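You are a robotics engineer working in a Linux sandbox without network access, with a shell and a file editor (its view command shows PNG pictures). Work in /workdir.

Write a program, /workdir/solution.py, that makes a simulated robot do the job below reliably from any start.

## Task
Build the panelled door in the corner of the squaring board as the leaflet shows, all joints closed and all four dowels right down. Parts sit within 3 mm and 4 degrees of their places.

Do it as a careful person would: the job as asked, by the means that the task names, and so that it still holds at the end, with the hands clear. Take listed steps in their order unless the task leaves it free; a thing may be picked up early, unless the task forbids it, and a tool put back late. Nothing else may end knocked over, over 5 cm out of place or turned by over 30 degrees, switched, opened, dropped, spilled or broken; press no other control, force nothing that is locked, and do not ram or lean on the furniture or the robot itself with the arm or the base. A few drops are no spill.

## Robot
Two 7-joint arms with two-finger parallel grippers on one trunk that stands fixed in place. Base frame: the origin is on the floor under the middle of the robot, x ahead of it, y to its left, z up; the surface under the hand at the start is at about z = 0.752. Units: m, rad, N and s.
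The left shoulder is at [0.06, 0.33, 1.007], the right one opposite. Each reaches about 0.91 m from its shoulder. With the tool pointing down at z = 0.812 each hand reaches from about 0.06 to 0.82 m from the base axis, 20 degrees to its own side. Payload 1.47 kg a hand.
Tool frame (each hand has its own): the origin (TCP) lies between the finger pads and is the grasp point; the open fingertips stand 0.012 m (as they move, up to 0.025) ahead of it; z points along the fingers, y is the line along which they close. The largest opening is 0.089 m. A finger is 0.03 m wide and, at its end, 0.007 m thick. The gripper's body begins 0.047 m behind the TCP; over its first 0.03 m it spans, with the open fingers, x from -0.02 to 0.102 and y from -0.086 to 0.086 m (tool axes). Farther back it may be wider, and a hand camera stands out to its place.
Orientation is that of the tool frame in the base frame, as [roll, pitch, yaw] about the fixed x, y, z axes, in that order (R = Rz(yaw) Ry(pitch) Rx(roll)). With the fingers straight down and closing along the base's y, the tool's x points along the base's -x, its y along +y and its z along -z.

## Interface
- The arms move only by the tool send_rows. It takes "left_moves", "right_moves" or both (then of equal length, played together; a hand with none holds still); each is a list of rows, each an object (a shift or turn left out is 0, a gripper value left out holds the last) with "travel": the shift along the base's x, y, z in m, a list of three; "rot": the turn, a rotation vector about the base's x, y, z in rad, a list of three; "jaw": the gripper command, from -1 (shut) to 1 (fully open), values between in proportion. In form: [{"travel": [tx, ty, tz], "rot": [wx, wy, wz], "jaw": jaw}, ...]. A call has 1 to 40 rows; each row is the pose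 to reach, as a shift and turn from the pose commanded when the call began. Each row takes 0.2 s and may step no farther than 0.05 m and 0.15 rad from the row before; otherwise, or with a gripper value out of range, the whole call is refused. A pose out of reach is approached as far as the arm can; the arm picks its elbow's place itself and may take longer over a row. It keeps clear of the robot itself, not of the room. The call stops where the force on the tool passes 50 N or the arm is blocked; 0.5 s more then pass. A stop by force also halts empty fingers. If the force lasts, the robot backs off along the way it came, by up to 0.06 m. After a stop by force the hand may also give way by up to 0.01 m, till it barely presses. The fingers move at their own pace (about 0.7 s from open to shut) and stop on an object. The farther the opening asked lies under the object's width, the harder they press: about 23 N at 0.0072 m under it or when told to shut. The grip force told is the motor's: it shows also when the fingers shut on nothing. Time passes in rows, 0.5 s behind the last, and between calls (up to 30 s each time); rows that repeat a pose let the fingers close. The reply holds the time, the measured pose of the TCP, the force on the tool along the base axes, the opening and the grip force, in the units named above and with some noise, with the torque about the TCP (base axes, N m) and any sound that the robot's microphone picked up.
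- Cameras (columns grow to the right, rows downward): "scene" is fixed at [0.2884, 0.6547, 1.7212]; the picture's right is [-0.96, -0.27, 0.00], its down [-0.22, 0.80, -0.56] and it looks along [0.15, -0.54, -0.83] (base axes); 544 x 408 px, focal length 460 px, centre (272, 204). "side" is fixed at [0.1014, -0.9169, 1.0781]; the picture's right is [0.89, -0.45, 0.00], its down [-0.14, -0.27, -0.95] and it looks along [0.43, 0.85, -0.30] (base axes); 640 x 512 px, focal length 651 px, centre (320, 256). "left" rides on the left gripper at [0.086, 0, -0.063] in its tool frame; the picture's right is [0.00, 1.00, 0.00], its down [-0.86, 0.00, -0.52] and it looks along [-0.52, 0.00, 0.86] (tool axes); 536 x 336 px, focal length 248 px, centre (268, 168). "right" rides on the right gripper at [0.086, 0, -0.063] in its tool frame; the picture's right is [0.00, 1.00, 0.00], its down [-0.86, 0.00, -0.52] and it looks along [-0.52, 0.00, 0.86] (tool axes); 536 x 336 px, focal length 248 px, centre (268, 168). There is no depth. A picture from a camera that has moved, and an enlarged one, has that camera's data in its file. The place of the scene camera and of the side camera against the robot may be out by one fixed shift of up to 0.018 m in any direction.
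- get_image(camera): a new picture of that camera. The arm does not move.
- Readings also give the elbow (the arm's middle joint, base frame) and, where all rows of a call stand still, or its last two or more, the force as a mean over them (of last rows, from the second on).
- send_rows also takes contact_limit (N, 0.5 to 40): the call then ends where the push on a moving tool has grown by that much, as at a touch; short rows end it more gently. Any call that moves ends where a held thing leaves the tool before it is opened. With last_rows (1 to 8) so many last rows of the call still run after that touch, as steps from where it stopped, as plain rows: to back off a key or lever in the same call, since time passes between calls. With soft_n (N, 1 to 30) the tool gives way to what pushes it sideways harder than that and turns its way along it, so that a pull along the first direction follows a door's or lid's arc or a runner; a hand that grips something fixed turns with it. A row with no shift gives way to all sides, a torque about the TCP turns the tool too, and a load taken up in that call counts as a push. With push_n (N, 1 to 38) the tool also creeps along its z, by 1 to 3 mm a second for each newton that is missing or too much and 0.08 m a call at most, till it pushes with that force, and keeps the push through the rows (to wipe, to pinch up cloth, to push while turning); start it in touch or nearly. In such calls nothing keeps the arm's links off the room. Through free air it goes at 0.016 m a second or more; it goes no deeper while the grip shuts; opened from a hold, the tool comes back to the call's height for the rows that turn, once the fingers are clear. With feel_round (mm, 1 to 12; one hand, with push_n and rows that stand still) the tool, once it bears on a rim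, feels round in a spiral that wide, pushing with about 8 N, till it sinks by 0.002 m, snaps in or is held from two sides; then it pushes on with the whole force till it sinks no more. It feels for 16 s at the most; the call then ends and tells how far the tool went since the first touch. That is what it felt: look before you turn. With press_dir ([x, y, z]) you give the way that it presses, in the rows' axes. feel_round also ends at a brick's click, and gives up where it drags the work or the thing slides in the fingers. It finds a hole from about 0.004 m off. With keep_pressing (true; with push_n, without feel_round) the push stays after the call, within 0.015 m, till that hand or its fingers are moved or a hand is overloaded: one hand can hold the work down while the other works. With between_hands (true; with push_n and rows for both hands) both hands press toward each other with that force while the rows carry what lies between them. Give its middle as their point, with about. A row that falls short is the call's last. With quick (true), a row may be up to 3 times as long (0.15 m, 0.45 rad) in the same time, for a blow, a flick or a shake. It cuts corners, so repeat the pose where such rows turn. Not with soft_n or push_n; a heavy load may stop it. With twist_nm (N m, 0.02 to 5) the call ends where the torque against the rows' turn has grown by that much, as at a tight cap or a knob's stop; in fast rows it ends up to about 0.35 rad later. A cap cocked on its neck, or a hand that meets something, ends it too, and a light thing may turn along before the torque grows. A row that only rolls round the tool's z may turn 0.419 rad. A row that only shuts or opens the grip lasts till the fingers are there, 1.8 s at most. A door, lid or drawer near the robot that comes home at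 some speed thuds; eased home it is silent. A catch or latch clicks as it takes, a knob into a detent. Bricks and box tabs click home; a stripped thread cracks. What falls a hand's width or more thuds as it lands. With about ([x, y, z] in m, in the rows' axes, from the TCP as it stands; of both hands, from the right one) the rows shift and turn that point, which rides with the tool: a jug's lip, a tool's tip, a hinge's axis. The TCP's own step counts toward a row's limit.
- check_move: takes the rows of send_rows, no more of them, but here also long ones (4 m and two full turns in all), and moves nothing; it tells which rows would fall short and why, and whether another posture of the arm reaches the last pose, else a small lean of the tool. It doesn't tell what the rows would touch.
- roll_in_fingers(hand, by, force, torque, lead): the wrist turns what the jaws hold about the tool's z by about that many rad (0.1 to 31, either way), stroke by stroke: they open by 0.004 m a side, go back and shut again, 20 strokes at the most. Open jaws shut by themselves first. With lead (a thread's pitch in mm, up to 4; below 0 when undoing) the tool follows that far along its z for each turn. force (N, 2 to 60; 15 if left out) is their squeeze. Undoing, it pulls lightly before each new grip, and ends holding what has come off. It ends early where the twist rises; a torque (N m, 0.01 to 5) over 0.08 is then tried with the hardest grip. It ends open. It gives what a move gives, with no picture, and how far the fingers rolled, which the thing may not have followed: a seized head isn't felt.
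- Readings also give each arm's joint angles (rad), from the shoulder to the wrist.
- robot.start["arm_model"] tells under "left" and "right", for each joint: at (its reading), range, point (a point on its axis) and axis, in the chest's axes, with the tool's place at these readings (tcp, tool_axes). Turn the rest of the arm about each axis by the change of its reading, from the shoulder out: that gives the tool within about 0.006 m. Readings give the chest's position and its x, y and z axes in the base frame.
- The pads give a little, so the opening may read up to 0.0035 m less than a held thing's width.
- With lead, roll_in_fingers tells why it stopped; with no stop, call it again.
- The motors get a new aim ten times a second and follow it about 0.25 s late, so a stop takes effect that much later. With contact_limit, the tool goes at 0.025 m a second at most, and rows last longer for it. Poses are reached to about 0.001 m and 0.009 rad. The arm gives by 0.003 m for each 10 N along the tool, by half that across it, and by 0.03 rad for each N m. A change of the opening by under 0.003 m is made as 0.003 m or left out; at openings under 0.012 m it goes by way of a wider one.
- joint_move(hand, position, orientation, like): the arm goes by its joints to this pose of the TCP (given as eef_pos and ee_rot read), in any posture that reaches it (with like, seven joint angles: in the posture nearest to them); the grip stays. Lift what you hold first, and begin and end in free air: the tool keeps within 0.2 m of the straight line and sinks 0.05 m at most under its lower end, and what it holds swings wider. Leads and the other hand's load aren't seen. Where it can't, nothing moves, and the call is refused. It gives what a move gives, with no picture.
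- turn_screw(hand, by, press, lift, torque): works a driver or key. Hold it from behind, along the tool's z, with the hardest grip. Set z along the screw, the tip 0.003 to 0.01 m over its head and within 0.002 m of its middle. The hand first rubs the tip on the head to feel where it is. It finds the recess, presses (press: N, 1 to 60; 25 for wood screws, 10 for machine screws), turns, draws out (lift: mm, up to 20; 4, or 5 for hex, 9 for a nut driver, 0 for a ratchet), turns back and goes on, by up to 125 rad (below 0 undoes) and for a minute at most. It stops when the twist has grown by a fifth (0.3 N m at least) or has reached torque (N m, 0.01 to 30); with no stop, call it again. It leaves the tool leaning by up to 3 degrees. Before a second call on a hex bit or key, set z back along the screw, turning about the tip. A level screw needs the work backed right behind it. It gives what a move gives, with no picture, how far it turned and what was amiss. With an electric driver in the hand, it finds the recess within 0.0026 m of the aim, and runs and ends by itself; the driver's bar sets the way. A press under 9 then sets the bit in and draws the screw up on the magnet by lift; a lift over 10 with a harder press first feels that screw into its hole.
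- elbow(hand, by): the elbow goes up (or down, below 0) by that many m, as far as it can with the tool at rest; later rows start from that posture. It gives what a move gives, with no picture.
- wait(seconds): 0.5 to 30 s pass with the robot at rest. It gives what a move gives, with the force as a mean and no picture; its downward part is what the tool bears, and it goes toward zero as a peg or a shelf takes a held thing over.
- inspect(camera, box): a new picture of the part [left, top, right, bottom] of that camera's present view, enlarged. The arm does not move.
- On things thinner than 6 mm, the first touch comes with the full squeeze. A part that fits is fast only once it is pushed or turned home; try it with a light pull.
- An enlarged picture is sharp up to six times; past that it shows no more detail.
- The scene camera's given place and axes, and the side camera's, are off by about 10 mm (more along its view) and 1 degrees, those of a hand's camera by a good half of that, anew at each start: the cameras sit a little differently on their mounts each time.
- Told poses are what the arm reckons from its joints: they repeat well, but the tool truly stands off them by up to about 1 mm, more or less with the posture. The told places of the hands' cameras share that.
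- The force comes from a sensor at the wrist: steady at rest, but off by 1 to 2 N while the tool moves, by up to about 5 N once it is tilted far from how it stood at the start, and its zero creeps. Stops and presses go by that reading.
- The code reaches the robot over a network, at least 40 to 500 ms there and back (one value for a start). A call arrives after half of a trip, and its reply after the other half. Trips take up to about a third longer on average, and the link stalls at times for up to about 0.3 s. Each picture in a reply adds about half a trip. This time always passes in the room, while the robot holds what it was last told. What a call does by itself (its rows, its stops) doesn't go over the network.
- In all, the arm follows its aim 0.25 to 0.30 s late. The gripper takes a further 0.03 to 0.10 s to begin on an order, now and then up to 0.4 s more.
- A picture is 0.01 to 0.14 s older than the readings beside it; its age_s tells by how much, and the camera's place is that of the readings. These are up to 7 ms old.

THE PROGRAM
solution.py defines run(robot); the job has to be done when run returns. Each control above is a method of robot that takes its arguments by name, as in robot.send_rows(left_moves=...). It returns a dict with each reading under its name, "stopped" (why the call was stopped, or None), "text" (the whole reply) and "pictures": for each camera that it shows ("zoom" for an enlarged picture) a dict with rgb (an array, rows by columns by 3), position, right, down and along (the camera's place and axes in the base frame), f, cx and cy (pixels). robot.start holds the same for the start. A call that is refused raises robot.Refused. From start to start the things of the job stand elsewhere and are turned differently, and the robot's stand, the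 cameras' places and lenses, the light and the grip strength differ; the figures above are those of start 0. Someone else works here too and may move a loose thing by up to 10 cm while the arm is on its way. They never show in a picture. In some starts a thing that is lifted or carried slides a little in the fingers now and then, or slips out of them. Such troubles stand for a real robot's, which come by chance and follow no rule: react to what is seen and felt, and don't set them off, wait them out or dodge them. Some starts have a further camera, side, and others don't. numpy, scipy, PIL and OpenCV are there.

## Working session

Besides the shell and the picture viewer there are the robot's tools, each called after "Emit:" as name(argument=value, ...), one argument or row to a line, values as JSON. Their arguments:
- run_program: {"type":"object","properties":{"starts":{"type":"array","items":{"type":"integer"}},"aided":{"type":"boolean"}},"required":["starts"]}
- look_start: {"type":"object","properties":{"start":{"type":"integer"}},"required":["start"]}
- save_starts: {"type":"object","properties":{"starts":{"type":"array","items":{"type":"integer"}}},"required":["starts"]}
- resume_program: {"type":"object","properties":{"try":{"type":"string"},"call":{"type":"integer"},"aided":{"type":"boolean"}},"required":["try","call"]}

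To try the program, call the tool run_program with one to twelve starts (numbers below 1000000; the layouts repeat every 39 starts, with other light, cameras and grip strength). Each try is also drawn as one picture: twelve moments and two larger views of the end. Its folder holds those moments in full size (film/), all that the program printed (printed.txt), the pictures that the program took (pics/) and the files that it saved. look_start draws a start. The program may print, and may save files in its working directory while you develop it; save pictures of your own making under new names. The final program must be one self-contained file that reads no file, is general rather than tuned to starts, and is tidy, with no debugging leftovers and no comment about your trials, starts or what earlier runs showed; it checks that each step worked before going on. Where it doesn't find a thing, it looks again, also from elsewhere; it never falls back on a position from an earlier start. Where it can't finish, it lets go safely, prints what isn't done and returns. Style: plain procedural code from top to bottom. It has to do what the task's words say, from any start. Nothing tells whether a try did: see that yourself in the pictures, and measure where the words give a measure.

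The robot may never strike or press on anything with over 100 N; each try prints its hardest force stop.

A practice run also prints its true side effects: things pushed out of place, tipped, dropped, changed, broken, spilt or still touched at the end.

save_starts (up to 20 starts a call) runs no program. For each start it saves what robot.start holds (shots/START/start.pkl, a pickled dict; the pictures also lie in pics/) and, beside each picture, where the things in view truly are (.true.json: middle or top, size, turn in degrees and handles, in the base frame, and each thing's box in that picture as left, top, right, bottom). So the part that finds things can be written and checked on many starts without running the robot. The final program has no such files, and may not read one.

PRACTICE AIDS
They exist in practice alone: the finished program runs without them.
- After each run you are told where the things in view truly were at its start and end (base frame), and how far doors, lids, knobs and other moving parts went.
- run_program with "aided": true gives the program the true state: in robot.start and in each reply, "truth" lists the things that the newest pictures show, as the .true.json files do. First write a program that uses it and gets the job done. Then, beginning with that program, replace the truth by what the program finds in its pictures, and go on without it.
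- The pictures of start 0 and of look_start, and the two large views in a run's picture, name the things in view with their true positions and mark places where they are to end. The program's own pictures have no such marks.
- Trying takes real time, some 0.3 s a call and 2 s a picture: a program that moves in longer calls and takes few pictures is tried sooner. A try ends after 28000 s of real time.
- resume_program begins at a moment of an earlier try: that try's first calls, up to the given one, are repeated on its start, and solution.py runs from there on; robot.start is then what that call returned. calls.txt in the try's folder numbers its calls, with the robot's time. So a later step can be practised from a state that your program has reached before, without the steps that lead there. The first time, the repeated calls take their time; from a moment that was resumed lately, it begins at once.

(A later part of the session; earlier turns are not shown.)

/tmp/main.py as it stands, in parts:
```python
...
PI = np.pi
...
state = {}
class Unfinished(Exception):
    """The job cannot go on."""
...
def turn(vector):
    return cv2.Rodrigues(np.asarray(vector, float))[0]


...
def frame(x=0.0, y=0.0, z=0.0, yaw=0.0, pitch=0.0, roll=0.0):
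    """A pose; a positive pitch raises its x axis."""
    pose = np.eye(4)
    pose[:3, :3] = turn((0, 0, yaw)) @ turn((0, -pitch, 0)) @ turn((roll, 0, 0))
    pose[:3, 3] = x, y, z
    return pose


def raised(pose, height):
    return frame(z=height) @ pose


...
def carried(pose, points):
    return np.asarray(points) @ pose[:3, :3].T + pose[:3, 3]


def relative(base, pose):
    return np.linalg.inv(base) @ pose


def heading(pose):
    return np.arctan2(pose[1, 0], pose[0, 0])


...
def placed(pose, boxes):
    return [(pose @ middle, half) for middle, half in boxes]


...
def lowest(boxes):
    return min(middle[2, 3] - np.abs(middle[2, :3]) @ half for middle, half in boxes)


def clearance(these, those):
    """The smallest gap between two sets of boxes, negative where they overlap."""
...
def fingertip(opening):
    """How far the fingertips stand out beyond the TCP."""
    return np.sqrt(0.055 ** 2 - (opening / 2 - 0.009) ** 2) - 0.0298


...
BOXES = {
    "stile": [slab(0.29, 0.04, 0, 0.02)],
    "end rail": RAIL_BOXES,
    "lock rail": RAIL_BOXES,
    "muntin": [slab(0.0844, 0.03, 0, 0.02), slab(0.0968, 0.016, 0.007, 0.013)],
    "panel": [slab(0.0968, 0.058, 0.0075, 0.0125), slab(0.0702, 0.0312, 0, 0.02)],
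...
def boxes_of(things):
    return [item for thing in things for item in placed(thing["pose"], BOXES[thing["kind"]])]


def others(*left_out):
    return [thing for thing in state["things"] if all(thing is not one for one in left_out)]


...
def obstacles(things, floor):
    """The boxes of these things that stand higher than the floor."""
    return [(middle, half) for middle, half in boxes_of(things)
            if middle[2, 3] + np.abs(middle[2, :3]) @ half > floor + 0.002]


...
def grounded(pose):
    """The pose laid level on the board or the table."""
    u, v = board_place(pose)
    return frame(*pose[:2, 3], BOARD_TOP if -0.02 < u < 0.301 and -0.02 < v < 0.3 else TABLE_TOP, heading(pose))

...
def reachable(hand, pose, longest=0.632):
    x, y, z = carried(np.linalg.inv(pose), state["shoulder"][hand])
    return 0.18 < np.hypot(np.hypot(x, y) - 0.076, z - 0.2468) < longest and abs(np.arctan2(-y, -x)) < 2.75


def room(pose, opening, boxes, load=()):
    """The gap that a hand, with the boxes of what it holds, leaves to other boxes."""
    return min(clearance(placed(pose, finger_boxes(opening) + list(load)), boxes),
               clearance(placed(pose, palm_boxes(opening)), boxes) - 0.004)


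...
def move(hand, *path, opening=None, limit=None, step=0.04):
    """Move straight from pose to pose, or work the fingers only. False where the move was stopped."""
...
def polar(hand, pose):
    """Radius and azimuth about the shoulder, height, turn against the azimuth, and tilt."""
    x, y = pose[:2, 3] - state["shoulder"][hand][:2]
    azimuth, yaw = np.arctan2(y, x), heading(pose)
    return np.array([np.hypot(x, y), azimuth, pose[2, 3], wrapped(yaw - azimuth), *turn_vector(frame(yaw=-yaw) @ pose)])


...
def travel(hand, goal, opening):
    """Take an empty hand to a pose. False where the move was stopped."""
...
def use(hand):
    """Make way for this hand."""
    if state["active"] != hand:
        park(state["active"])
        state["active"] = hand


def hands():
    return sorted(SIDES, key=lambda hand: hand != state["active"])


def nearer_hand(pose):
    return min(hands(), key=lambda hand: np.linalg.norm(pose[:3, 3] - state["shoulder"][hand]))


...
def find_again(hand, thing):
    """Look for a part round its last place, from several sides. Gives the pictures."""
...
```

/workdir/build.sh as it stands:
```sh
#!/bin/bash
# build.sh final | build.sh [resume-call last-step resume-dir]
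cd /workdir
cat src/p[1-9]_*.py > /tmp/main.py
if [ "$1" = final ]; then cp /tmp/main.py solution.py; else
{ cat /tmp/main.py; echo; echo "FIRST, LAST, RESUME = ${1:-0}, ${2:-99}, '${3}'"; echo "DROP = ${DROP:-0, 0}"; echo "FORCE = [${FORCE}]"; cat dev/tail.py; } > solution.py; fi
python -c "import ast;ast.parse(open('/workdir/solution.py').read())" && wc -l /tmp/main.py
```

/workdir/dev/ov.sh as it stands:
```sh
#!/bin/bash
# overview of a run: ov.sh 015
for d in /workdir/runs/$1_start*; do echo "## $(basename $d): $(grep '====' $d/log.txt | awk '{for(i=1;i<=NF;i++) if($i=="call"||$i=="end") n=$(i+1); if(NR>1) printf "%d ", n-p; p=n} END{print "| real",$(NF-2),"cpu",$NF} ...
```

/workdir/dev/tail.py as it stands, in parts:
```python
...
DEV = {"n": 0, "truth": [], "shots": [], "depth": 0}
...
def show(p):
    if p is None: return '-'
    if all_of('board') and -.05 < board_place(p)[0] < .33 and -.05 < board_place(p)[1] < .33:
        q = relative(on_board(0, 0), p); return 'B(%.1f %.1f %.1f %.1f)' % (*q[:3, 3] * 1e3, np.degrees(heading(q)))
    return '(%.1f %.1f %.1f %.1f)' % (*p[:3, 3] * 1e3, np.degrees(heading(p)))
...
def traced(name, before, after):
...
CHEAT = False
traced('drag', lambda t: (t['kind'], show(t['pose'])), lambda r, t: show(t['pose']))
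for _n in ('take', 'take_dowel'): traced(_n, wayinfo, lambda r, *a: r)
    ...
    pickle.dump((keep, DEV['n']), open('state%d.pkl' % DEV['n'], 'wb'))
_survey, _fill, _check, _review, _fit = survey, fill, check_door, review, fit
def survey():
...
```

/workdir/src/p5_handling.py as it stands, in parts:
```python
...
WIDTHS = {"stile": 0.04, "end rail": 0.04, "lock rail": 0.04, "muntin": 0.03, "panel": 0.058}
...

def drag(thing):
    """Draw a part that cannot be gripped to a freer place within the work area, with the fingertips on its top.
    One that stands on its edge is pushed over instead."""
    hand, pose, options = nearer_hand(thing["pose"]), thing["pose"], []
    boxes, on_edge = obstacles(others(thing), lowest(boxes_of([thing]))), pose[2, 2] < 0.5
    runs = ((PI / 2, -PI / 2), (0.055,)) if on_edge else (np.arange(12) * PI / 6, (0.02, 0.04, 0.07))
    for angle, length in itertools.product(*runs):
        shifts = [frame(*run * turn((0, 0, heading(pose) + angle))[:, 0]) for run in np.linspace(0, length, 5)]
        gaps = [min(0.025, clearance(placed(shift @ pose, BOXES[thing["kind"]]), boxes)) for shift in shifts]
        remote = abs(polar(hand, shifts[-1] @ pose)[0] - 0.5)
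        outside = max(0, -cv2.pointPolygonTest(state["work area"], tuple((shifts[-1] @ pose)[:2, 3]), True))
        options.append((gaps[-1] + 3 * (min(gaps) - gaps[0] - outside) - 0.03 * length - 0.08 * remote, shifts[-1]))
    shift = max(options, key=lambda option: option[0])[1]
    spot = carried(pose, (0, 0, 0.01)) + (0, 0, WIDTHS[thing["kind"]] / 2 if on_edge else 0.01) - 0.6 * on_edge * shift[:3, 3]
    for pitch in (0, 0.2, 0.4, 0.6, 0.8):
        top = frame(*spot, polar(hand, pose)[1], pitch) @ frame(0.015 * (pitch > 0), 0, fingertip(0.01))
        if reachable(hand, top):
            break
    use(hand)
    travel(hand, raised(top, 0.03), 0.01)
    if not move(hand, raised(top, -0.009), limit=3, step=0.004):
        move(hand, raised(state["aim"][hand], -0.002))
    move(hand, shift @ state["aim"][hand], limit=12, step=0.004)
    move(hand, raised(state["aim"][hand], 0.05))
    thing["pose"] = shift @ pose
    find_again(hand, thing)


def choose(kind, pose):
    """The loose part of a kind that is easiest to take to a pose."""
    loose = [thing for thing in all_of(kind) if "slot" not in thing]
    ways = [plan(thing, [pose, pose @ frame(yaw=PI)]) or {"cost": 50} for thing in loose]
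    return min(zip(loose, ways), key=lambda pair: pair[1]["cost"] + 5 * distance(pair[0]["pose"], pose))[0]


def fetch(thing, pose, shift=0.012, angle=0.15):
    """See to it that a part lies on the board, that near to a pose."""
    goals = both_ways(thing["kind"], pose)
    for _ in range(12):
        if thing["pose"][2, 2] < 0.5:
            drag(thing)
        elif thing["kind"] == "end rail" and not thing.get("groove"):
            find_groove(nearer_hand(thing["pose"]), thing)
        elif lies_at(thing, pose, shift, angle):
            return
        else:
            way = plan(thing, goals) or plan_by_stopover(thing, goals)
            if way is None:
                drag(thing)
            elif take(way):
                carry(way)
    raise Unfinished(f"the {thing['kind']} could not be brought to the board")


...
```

```bash
cd /workdir && python - <<'E'
p='src/p5_handling.py'; s=open(p).read()
old=s[s.index("def drag(thing):"):s.index("def choose(")]
new='''def freest_shift(thing, angles, lengths):
    """The shift over the table that best gets a part clear of other things and keeps it within the work area."""
    hand, pose, options = nearer_hand(thing["pose"]), thing["pose"], []
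    boxes = obstacles(others(thing), lowest(boxes_of([thing])))
    for angle, length in itertools.product(angles, lengths):
        shifts = [frame(*run * turn((0, 0, heading(pose) + angle))[:, 0]) for run in np.linspace(0, length, 5)]
        gaps = [min(0.025, clearance(placed(shift @ pose, BOXES[thing["kind"]]), boxes)) for shift in shifts]
        remote = abs(polar(hand, shifts[-1] @ pose)[0] - 0.5)
        outside = max(0, -cv2.pointPolygonTest(state["work area"], tuple((shifts[-1] @ pose)[:2, 3]), True))
        options.append((gaps[-1] + 3 * (min(gaps) - gaps[0] - outside) - 0.03 * length - 0.08 * remote, shifts[-1]))
    return max(options, key=lambda option: option[0])[1]


def drag(thing):
    """Draw a part that cannot be gripped to a freer place, with the fingertips on its top. One that stands on its
    edge is tipped over instead, by a rising push against its face."""
    hand, pose = nearer_hand(thing["pose"]), thing["pose"]
    on_edge = pose[2, 2] < 0.5
    if on_edge:
        shift = freest_shift(thing, (PI / 2, -PI / 2), (0.048,))
        spot = carried(pose, (0, 0, 0.01)) - 0.68 * shift[:3, 3] + (0, 0, WIDTHS[thing["kind"]] / 2 - 0.013)
    else:
        shift = freest_shift(thing, np.arange(12) * PI / 6, (0.02, 0.04, 0.07))
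        spot = carried(pose, (0, 0, 0.02))
    for pitch in (0, 0.2, 0.4, 0.6, 0.8):
        top = frame(*spot, polar(hand, pose)[1], pitch) @ frame(0.015 * (pitch > 0), 0, fingertip(0.01))
        if reachable(hand, top):
            break
    use(hand)
    travel(hand, raised(top, 0.03), 0.01)
    if not move(hand, raised(top, -0.009), limit=3, step=0.004):
        move(hand, raised(state["aim"][hand], -0.002))
    move(hand, raised(shift @ state["aim"][hand], 0.027 * on_edge), limit=12, step=0.004)
    move(hand, raised(state["aim"][hand], 0.05))
    thing["pose"] = shift @ pose
    find_again(hand, thing)


'''
s=s.replace(old,new)
open(p,'w').write(s)
E
./build.sh 416 7 019_start18
```

```text
1535 /tmp/main.py
```

Emit:
resume_program(
  try="019_start18",
  call=416,
  aided=true,
)

```text
start 18: the program ran to its end; ended at 1255 s after 212 calls; force stops 0; side effects: none; picture: runs/023_start18/film.png
truly, at the start (base frame, m): door stile middle [0.511, 0.266, 0.75], turned 2.0 degrees; end rail middle [0.529, 0.408, 0.75], turned -89.0 degrees; short muntin middle [0.649, -0.158, 0.75], turned 159.0 degrees; raised panel middle [0.531, -0.202, 0.75], turned -97.0 degrees; raised panel middle [0.436, -0.178, 0.75], turned -84.0 degrees; door stile middle [0.56, 0.336, 0.75], turned -1.0 degrees; end rail middle [0.522, 0.494, 0.75], turned -95.0 degrees; short muntin middle [0.597, -0.363, 0.75], turned -91.0 degrees; raised panel middle [0.499, -0.424, 0.75], turned -92.0 degrees; raised panel middle [0.409, -0.311, 0.75], turned -70.0 degrees; lock rail middle [0.706, -0.3, 0.75], turned 161.0 degrees; walnut dowel middle [0.687, 0.502, 0.771], turned -93.0 degrees; walnut dowel middle [0.731, 0.5, 0.771], turned -93.0 degrees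; walnut dowel middle [0.685, 0.458, 0.771], turned -93.0 degrees; walnut dowel middle [0.729, 0.456, 0.771], turned -93.0 degrees; peg holder middle [0.708, 0.479, 0.752], turned -93.0 degrees
truly, at the end (base frame, m): door stile middle [0.676, 0.05, 0.762], turned -90.0 degrees; end rail middle [0.595, 0.175, 0.762], turned -90.0 degrees; short muntin middle [0.432, 0.086, 0.767], turned -123.0 degrees; raised panel middle [0.634, -0.012, 0.762], turned -90.0 degrees; raised panel middle [0.634, 0.113, 0.762], turned -90.0 degrees; door stile middle [0.56, 0.336, 0.75], turned -1.0 degrees; end rail middle [0.595, -0.075, 0.762], turned 90.0 degrees; short muntin middle [0.597, -0.363, 0.75], turned -91.0 degrees; raised panel middle [0.499, -0.424, 0.75], turned -92.0 degrees; raised panel middle [0.409, -0.311, 0.75], turned -70.0 degrees; lock rail middle [0.592, 0.051, 0.762], turned 90.0 degrees; walnut dowel middle [0.731, 0.5, 0.771], turned -93.0 degrees; walnut dowel middle [0.729, 0.456, 0.771], turned -93.0 degrees
Stopped: the muntin could not be brought to the board. Not done: the left muntin, the right muntin, the near left panel, the near right panel, the second stile, the near right dowel, the far right dowel, the near left dowel, the far left dowel.
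```

```bash
cd /workdir && dev/ov.sh 023; grep -E "drag" runs/023_start18/log.txt | cut -c1-130 | head -14
```

```text
## 023_start18: 211 | real 661 cpu 146
 s7 confirm False muntin B(223.5 97.5 0.0 85.8) moved 4.5 [0.12 0.25 nan] 0.15 truth-est(31.1 2.5 0.0 -11 tilt 90)
 s7 confirm False muntin B(220.6 96.7 0.0 88.6) moved 1.5 [0.15 0.08 nan] 0.4 truth-est(32.1 -1.9 0.0 -14 tilt 90)
 s7 <find_again ('B(232.7 124.3 15.0 -105.2)', 'tilt 90', 'truth-est(-1.8 -15.0 10.2 -180 tilt 90)')
 s7 <take False
 s7 confirm False muntin B(278.1 108.2 13.4 -105.2) moved 4.0 [0.21 0.05 nan] 0.28 truth-est(-2.6 -13.4 30.5 180 tilt 90)
 s7 <find_again ('B(258.4 111.8 15.0 -122.1)', 'tilt 90', 'truth-est(-1.0 -15.0 11.3 -180 tilt 90)')
 s7 confirm False muntin B(299.0 86.2 22.6 -122.1) moved 7.6 [0.24 0.38 nan] 0.6 truth-est(-2.0 -22.5 27.4 177 tilt 90)
 s7 <find_again ('B(284.9 94.5 15.0 -123.3)', 'tilt 90', 'truth-est(-1.2 -15.0 11.1 -180 tilt 90)')
 s7 confirm False muntin B(244.8 120.9 19.1 -123.3) moved 4.1 [0.08 0. nan] 0.15 truth-est(-0.5 -19.1 -6.4 179 tilt 90)
 s7 <find_again ('B(259.3 111.0 15.0 -122.8)', 'tilt 90', 'truth-est(-0.7 -15.0 11.1 180 tilt 90)')
 s7 confirm False muntin B(299.4 84.7 19.8 -122.8) moved 4.8 [0.32 0.31 nan] 0.75 truth-est(-2.0 -19.7 25.9 178 tilt 90)
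 s7 <find_again ('B(286.7 93.2 15.0 -123.9)', 'tilt 90', 'truth-est(-0.7 -15.0 10.6 180 tilt 90)')
Stopped: the muntin could not be brought to the board. Not done: the left muntin, the right muntin, the near left panel, the near right panel, the second stile, the near right dowel, the far right dowel, the near left dowel, the far left dowel.
>drag ('muntin', 'B(232.7 124.3 15.0 -105.2)')
<drag B(258.4 111.8 15.0 -122.1)
>drag ('muntin', 'B(258.4 111.8 15.0 -122.1)')
<drag B(284.9 94.5 15.0 -123.3)
>drag ('muntin', 'B(284.9 94.5 15.0 -123.3)')
<drag B(259.3 111.0 15.0 -122.8)
>drag ('muntin', 'B(259.3 111.0 15.0 -122.8)')
<drag B(286.7 93.2 15.0 -123.9)
>drag ('muntin', 'B(286.7 93.2 15.0 -123.9)')
<drag B(261.6 110.0 15.0 -122.9)
>drag ('muntin', 'B(261.6 110.0 15.0 -122.9)')
<drag B(290.3 91.6 15.0 -123.0)
>drag ('muntin', 'B(290.3 91.6 15.0 -123.0)')
<drag B(265.9 107.6 15.0 -122.9)
```

```bash
cd /workdir && python - <<'E'
p='src/p5_handling.py'; s=open(p).read()
old=s[s.index("def freest_shift("):s.index("def choose(")]
new='''def beyond_work_area(pose):
    return max(0, -cv2.pointPolygonTest(state["work area"], tuple(pose[:2, 3]), True))


def drag(thing):
    """Draw a part that cannot be gripped to a freer place, with the fingertips on its top."""
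    hand, pose, options = nearer_hand(thing["pose"]), thing["pose"], []
    boxes = obstacles(others(thing), lowest(boxes_of([thing])))
    for angle, length in itertools.product(np.arange(12) * PI / 6, (0.02, 0.04, 0.07)):
        way = [frame(*run * turn((0, 0, heading(pose) + angle))[:, 0]) @ pose for run in np.linspace(0, length, 5)]
        gaps = [min(0.025, clearance(placed(one, BOXES[thing["kind"]]), boxes)) for one in way]
        harm = gaps[0] - min(gaps) + beyond_work_area(way[-1])
        options.append((gaps[-1] - 3 * harm - 0.03 * length - 0.08 * abs(polar(hand, way[-1])[0] - 0.5), way[-1]))
    goal = max(options, key=lambda option: option[0])[1]
    for pitch in (0, 0.2, 0.4, 0.6, 0.8):
        top = frame(*carried(pose, (0, 0, 0.02)), polar(hand, pose)[1], pitch)
        top = top @ frame(0.015 * (pitch > 0), 0, fingertip(0.01))
        if reachable(hand, top):
            break
    use(hand)
    travel(hand, raised(top, 0.03), 0.01)
    if not move(hand, raised(top, -0.009), limit=3, step=0.004):
        move(hand, raised(state["aim"][hand], -0.002))
    move(hand, goal @ relative(pose, state["aim"][hand]), limit=12, step=0.004)
    move(hand, raised(state["aim"][hand], 0.05))
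    thing["pose"] = goal
    find_again(hand, thing)


def tip_over(thing):
    """Grip a part that stands on its edge by its faces, lean it past its balance and let it sink flat."""
    kind, foot, options = thing["kind"], grounded(thing["pose"] @ frame(z=0.01)), []
    boxes = obstacles(others(thing), foot[2, 3])
    for hand, yaw, pitch, side in itertools.product(hands(), (0, PI), (0, 0.3, -0.3, 0.6, -0.6), (1, -1)):
        grip = frame(0, 0, WIDTHS[kind] - 0.009, yaw, pitch) @ frame(z=fingertip(0.02))
        leaned = foot @ frame(0, side * 0.01, 0.004, roll=-side * 0.8) @ frame(0, -side * 0.01) @ grip
        flat = foot @ frame(0, side * (0.01 + WIDTHS[kind] / 2))
        if reachable(hand, foot @ grip) and reachable(hand, leaned):
            gap = min(0.01, room(foot @ grip, 0.034, boxes), room(leaned, 0.03, boxes),
                      clearance(placed(flat, BOXES[kind]), boxes))
            cost = abs(pitch) + 0.1 * abs(polar(hand, leaned)[3]) + 100 * (beyond_work_area(flat) - gap)
            options.append((cost, hand, foot @ grip, leaned, flat))
    if not options:
        raise Unfinished(f"the {kind} stands on its edge out of reach")
    _, hand, pose, leaned, thing["pose"] = min(options, key=lambda option: option[0])
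    use(hand)
    travel(hand, pose @ frame(z=0.04), 0.034)
    if move(hand, pose, limit=5):
        move(hand, opening=0.011)
        move(hand, raised(pose, 0.004), leaned, step=0.004)
        move(hand, opening=0.03)
    move(hand, state["aim"][hand] @ frame(z=0.04), step=0.008)
    move(hand, raised(state["aim"][hand], 0.04))
    find_again(hand, thing)


'''
s=s.replace(old,new).replace('''        if thing["pose"][2, 2] < 0.5:
            drag(thing)''','''        if thing["pose"][2, 2] < 0.5:
            tip_over(thing)''')
open(p,'w').write(s)
p='dev/tail.py'; s=open(p).read()
s=s.replace("traced('drag', lambda t: (t['kind'], show(t['pose'])), lambda r, t: show(t['pose']))","for _n in ('drag', 'tip_over'): traced(_n, lambda t: (t['kind'], show(t['pose'])), lambda r, t: show(t['pose']))")
open(p,'w').write(s)
E
./build.sh 416 7 019_start18
```

```text
1553 /tmp/main.py
```

Emit:
resume_program(
  try="019_start18",
  call=416,
  aided=true,
)

```text
start 18: the program ran to its end; ended at 1341 s after 240 calls; force stops 0; side effects: none; picture: runs/024_start18/film.png
truly, at the start (base frame, m): door stile middle [0.511, 0.266, 0.75], turned 2.0 degrees; end rail middle [0.529, 0.408, 0.75], turned -89.0 degrees; short muntin middle [0.649, -0.158, 0.75], turned 159.0 degrees; raised panel middle [0.531, -0.202, 0.75], turned -97.0 degrees; raised panel middle [0.436, -0.178, 0.75], turned -84.0 degrees; door stile middle [0.56, 0.336, 0.75], turned -1.0 degrees; end rail middle [0.522, 0.494, 0.75], turned -95.0 degrees; short muntin middle [0.597, -0.363, 0.75], turned -91.0 degrees; raised panel middle [0.499, -0.424, 0.75], turned -92.0 degrees; raised panel middle [0.409, -0.311, 0.75], turned -70.0 degrees; lock rail middle [0.706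, -0.3, 0.75], turned 161.0 degrees; walnut dowel middle [0.687, 0.502, 0.771], turned -93.0 degrees; walnut dowel middle [0.731, 0.5, 0.771], turned -93.0 degrees; walnut dowel middle [0.685, 0.458, 0.771], turned -93.0 degrees; walnut dowel middle [0.729, 0.456, 0.771], turned -93.0 degrees; peg holder middle [0.708, 0.479, 0.752], turned -93.0 degrees
truly, at the end (base frame, m): door stile middle [0.676, 0.05, 0.762], turned -90.0 degrees; end rail middle [0.595, 0.175, 0.762], turned -90.0 degrees; short muntin middle [0.47, 0.075, 0.767], turned -104.0 degrees; raised panel middle [0.634, -0.012, 0.762], turned -90.0 degrees; raised panel middle [0.634, 0.113, 0.762], turned -90.0 degrees; door stile middle [0.56, 0.336, 0.75], turned -1.0 degrees; end rail middle [0.595, -0.075, 0.762], turned 90.0 degrees; short muntin middle [0.597, -0.363, 0.75], turned -91.0 degrees; raised panel middle [0.499, -0.424, 0.75], turned -92.0 degrees; raised panel middle [0.409, -0.311, 0.75], turned -70.0 degrees; lock rail middle [0.595, 0.051, 0.762], turned 90.0 degrees; walnut dowel middle [0.731, 0.5, 0.771], turned -93.0 degrees; walnut dowel middle [0.729, 0.456, 0.771], turned -93.0 degrees
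Stopped: the muntin could not be brought to the board. Not done: the left muntin, the right muntin, the near left panel, the near right panel, the second stile, the near right dowel, the far right dowel, the near left dowel, the far left dowel.
```

```bash
cd /workdir && dev/ov.sh 024; grep -A12 ">tip_over" runs/024_start18/log.txt | sed 's/ j3,5,7 [-0-9. ]* t / t /' | cut -c1-130 | head -14
```

```text
## 024_start18: 239 | real 817 cpu 168
 s7 confirm False muntin B(221.7 94.2 0.0 84.3) moved 2.9 [0.12 0.12 nan] 0.12 truth-est(34.5 1.8 0.0 -9 tilt 90)
 s7 confirm False muntin B(220.1 93.5 0.0 87.9) moved 2.5 [0.11 0.12 nan] 0.35 truth-est(35.3 -2.0 0.0 -13 tilt 90)
 s7 <find_again ('B(232.7 124.4 15.0 -105.2)', 'tilt 90', 'truth-est(-1.7 -15.0 10.2 -180 tilt 90)')
 s7 <take False
 s7 confirm False muntin B(241.9 120.4 0.0 -104.5) moved 5.3 [0.33 0.04 nan] 0.82 truth-est(-2.6 -18.9 0.0 180 tilt 90)
 s7 <find_again ('B(233.9 124.0 15.0 -105.0)', 'tilt 90', 'truth-est(-1.1 -15.0 10.2 180 tilt 90)')
 s7 confirm False muntin B(242.3 119.9 0.0 -104.3) moved 6.1 [0.31 0.08 nan] 0.8 truth-est(-3.1 -19.4 0.0 179 tilt 90)
 s7 <find_again ('B(234.3 123.9 15.0 -105.1)', 'tilt 90', 'truth-est(-1.1 -15.0 10.6 -180 tilt 90)')
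 s7 confirm False muntin B(251.7 119.2 0.0 -105.0) moved 3.0 [0.16 0. nan] 0.38 truth-est(-1.1 -28.6 0.0 180 tilt 90)
 s7 <find_again ('B(234.0 123.3 15.0 -105.2)', 'tilt 90', 'truth-est(-1.7 -15.0 10.5 -180 tilt 90)')
 s7 confirm False muntin B(243.6 119.7 0.0 -104.3) moved 5.0 [0.32 0.08 nan] 0.82 truth-est(-2.3 -19.4 0.0 179 tilt 90)
 s7 <find_again ('B(235.5 122.9 15.0 -104.6)', 'tilt 90', 'truth-est(-1.1 -15.0 10.8 180 tilt 90)')
Stopped: the muntin could not be brought to the board. Not done: the left muntin, the right muntin, the near left panel, the near right panel, the second stile, the near right dowel, the far right dowel, the near left dowel, the far left dowel.
>tip_over ('muntin', 'B(232.7 124.4 15.0 -105.2)')
 #434 r J B(222.8 126.8 85.8 -105.1) F [-0.2, 0.4, 0.2] w 0.0887 0.0 t 805.9 
 #435 r 2 L B(222.9 126.8 86.0 -105.2) F [-0.2, 0.3, 0.1] w 0.0337 0.2 t 807.5 
 #436 r 2 L5 B(223.0 127.3 45.5 -105.2) F [0.2, 0.3, -0.1] w 0.0337 0.0 t 809.8 
 #437 r 1 L B(223.2 127.0 46.6 -105.2) F [-0.2, 0.2, 0.5] w 0.0201 17.9 t 811.1 
 #438 r 12 L B(257.2 117.8 43.7 -105.1) F [0.6, -0.5, 2.1] w 0.0201 18.2 t 814.4 
 #439 r 1 L B(257.6 117.3 43.9 -105.2) F [0.6, -0.5, 2.5] w 0.0303 0.1 t 815.6 
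 #440 r 6 L B(285.5 110.5 71.1 -105.1) F [1.2, -0.3, 2.3] w 0.0303 0.0 t 817.5 
 #441 r 2 L B(286.2 110.0 110.7 -105.1) F [0.5, -0.8, 2.1] w 0.0303 0.2 t 818.6 
 >find_again ('right', 'muntin', 'B(247.2 120.4 0.0 -105.2)')
  #442 r J B(256.7 120.0 186.5 179.7) F [0.2, 0.4, 0.8] w 0.0303 0.0 t 820.5 
  #443 r 2 L B(256.9 120.0 185.7 179.8) F [0.0, 0.2, 1.0] w 0.0887 0.1 t 822.1 
  #445 picture right
--
```

```bash
cd /workdir && python - <<'E'
p='src/p5_handling.py'; s=open(p).read()
s=s.replace("frame(0, side * 0.01, 0.004, roll=-side * 0.8)","frame(0, side * 0.01, 0.004, roll=-side * 0.92)")
s=s.replace('''        move(hand, opening=0.03)
    move(hand, state["aim"][hand] @ frame(z=0.04), step=0.008)''','''        move(hand, raised(leaned, -0.005), limit=2, step=0.002)
        move(hand, opening=0.026)
    move(hand, state["aim"][hand] @ frame(z=0.04), step=0.008)''').replace("room(leaned, 0.03, boxes)","room(leaned, 0.026, boxes)")
open(p,'w').write(s)
p='dev/tail.py'; s=open(p).read()
s=s.replace("_survey, _fill,","""_tip = tip_over
def tip_over(t):
    DEV['tips'] = DEV.get('tips', 0) + 1
    if DEV['tips'] > 3: raise Unfinished('too many tips')
    _tip(t)
_survey, _fill,""")
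open(p,'w').write(s)
E
./build.sh 416 7 019_start18
```

```text
1554 /tmp/main.py
```

Emit:
resume_program(
  try="019_start18",
  call=416,
  aided=true,
)

```text
start 18: the program ran to its end; ended at 909 s after 86 calls; force stops 0; side effects: none; picture: runs/025_start18/film.png
truly, at the start (base frame, m): door stile middle [0.511, 0.266, 0.75], turned 2.0 degrees; end rail middle [0.529, 0.408, 0.75], turned -89.0 degrees; short muntin middle [0.649, -0.158, 0.75], turned 159.0 degrees; raised panel middle [0.531, -0.202, 0.75], turned -97.0 degrees; raised panel middle [0.436, -0.178, 0.75], turned -84.0 degrees; door stile middle [0.56, 0.336, 0.75], turned -1.0 degrees; end rail middle [0.522, 0.494, 0.75], turned -95.0 degrees; short muntin middle [0.597, -0.363, 0.75], turned -91.0 degrees; raised panel middle [0.499, -0.424, 0.75], turned -92.0 degrees; raised panel middle [0.409, -0.311, 0.75], turned -70.0 degrees; lock rail middle [0.706, -0.3, 0.75], turned 161.0 degrees; walnut dowel middle [0.687, 0.502, 0.771], turned -93.0 degrees; walnut dowel middle [0.731, 0.5, 0.771], turned -93.0 degrees; walnut dowel middle [0.685, 0.458, 0.771], turned -93.0 degrees; walnut dowel middle [0.729, 0.456, 0.771], turned -93.0 degrees; peg holder middle [0.708, 0.479, 0.752], turned -93.0 degrees
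truly, at the end (base frame, m): door stile middle [0.676, 0.05, 0.762], turned -90.0 degrees; end rail middle [0.595, 0.175, 0.762], turned -90.0 degrees; short muntin middle [0.596, 0.112, 0.762], turned -90.0 degrees; raised panel middle [0.634, -0.013, 0.762], turned -90.0 degrees; raised panel middle [0.634, 0.113, 0.762], turned -90.0 degrees; door stile middle [0.56, 0.336, 0.75], turned -1.0 degrees; end rail middle [0.595, -0.075, 0.762], turned 90.0 degrees; short muntin middle [0.597, -0.363, 0.75], turned -91.0 degrees; raised panel middle [0.499, -0.424, 0.75], turned -92.0 degrees; raised panel middle [0.409, -0.311, 0.75], turned -70.0 degrees; lock rail middle [0.595, 0.048, 0.762], turned 92.0 degrees; walnut dowel middle [0.731, 0.5, 0.771], turned -93.0 degrees; walnut dowel middle [0.729, 0.456, 0.771], turned -93.0 degrees
Stopped: last step. Not done: the right muntin, the near left panel, the near right panel, the second stile, the near right dowel, the far right dowel, the near left dowel, the far left dowel.
```

```bash
cd /workdir && dev/ov.sh 025; grep -A10 ">tip_over" runs/025_start18/log.txt | sed 's/ j3,5,7 [-0-9. ]* t / t /' | cut -c1-130 | head -11
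```

```text
## 025_start18: 85 | real 210 cpu 17
 s7 confirm False muntin B(221.9 94.3 0.0 83.7) moved 3.0 [0.12 0.12 nan] 0.12 truth-est(34.3 2.4 0.0 -9 tilt 90)
 s7 confirm False muntin B(220.1 97.8 0.0 77.0) moved 2.1 [0.21 0.04 nan] 0.52 truth-est(30.8 3.8 0.0 -2 tilt 90)
 s7 <find_again ('B(232.6 124.2 15.0 -105.2)', 'tilt 90', 'truth-est(-1.9 -15.0 10.1 -180 tilt 90)')
 s7 <take False
 s7 <find_again ('B(248.5 119.7 0.0 -105.0)', 'tilt 0', 'truth-est(-1.8 -0.7 0.0 -180 tilt 180)')
Stopped: last step. Not done: the right muntin, the near left panel, the near right panel, the second stile, the near right dowel, the far right dowel, the near left dowel, the far left dowel.
>tip_over ('muntin', 'B(232.6 124.2 15.0 -105.2)')
 #434 r J B(222.8 126.4 86.6 -105.1) F [-0.1, 0.4, 0.0] w 0.0887 0.1 t 806.1 
 #435 r 2 L B(222.9 126.5 86.4 -105.1) F [-0.3, 0.2, -0.1] w 0.0337 0.0 t 807.6 
 #436 r 2 L5 B(222.7 126.8 46.4 -105.2) F [-0.2, 0.2, 0.0] w 0.0337 0.1 t 809.9 
 #437 r 1 L B(222.9 127.0 45.9 -105.2) F [-0.1, 0.1, 0.1] w 0.0201 18.5 t 811.3 
 #438 r 13 L B(261.9 116.3 40.0 -105.1) F [1.3, -0.7, 2.3] w 0.0201 18.3 t 814.6 
 #439 r 3 L2 B(262.3 116.0 35.4 -105.0) F [1.4, -0.3, 3.0] w 0.0201 18.2 t 816.3 stopped in row 3 (right hand): the force on the t
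 #440 r 1 L B(262.3 116.0 35.3 -105.1) F [1.0, -0.7, 2.7] w 0.0265 0.0 t 817.4 
 #441 r 5 L B(293.3 108.6 59.5 -105.0) F [1.0, -0.7, 2.5] w 0.0265 0.2 t 819.2 
 #442 r 2 L B(293.2 108.5 99.8 -105.0) F [0.7, -0.4, 2.1] w 0.0265 0.1 t 820.3 
 >find_again ('right', 'muntin', 'B(247.1 120.3 0.0 -105.2)')
```

```bash
cd /workdir && ./build.sh && rm -rf dev/src_026 && cp -r src dev/src_026
```

```text
1554 /tmp/main.py
```

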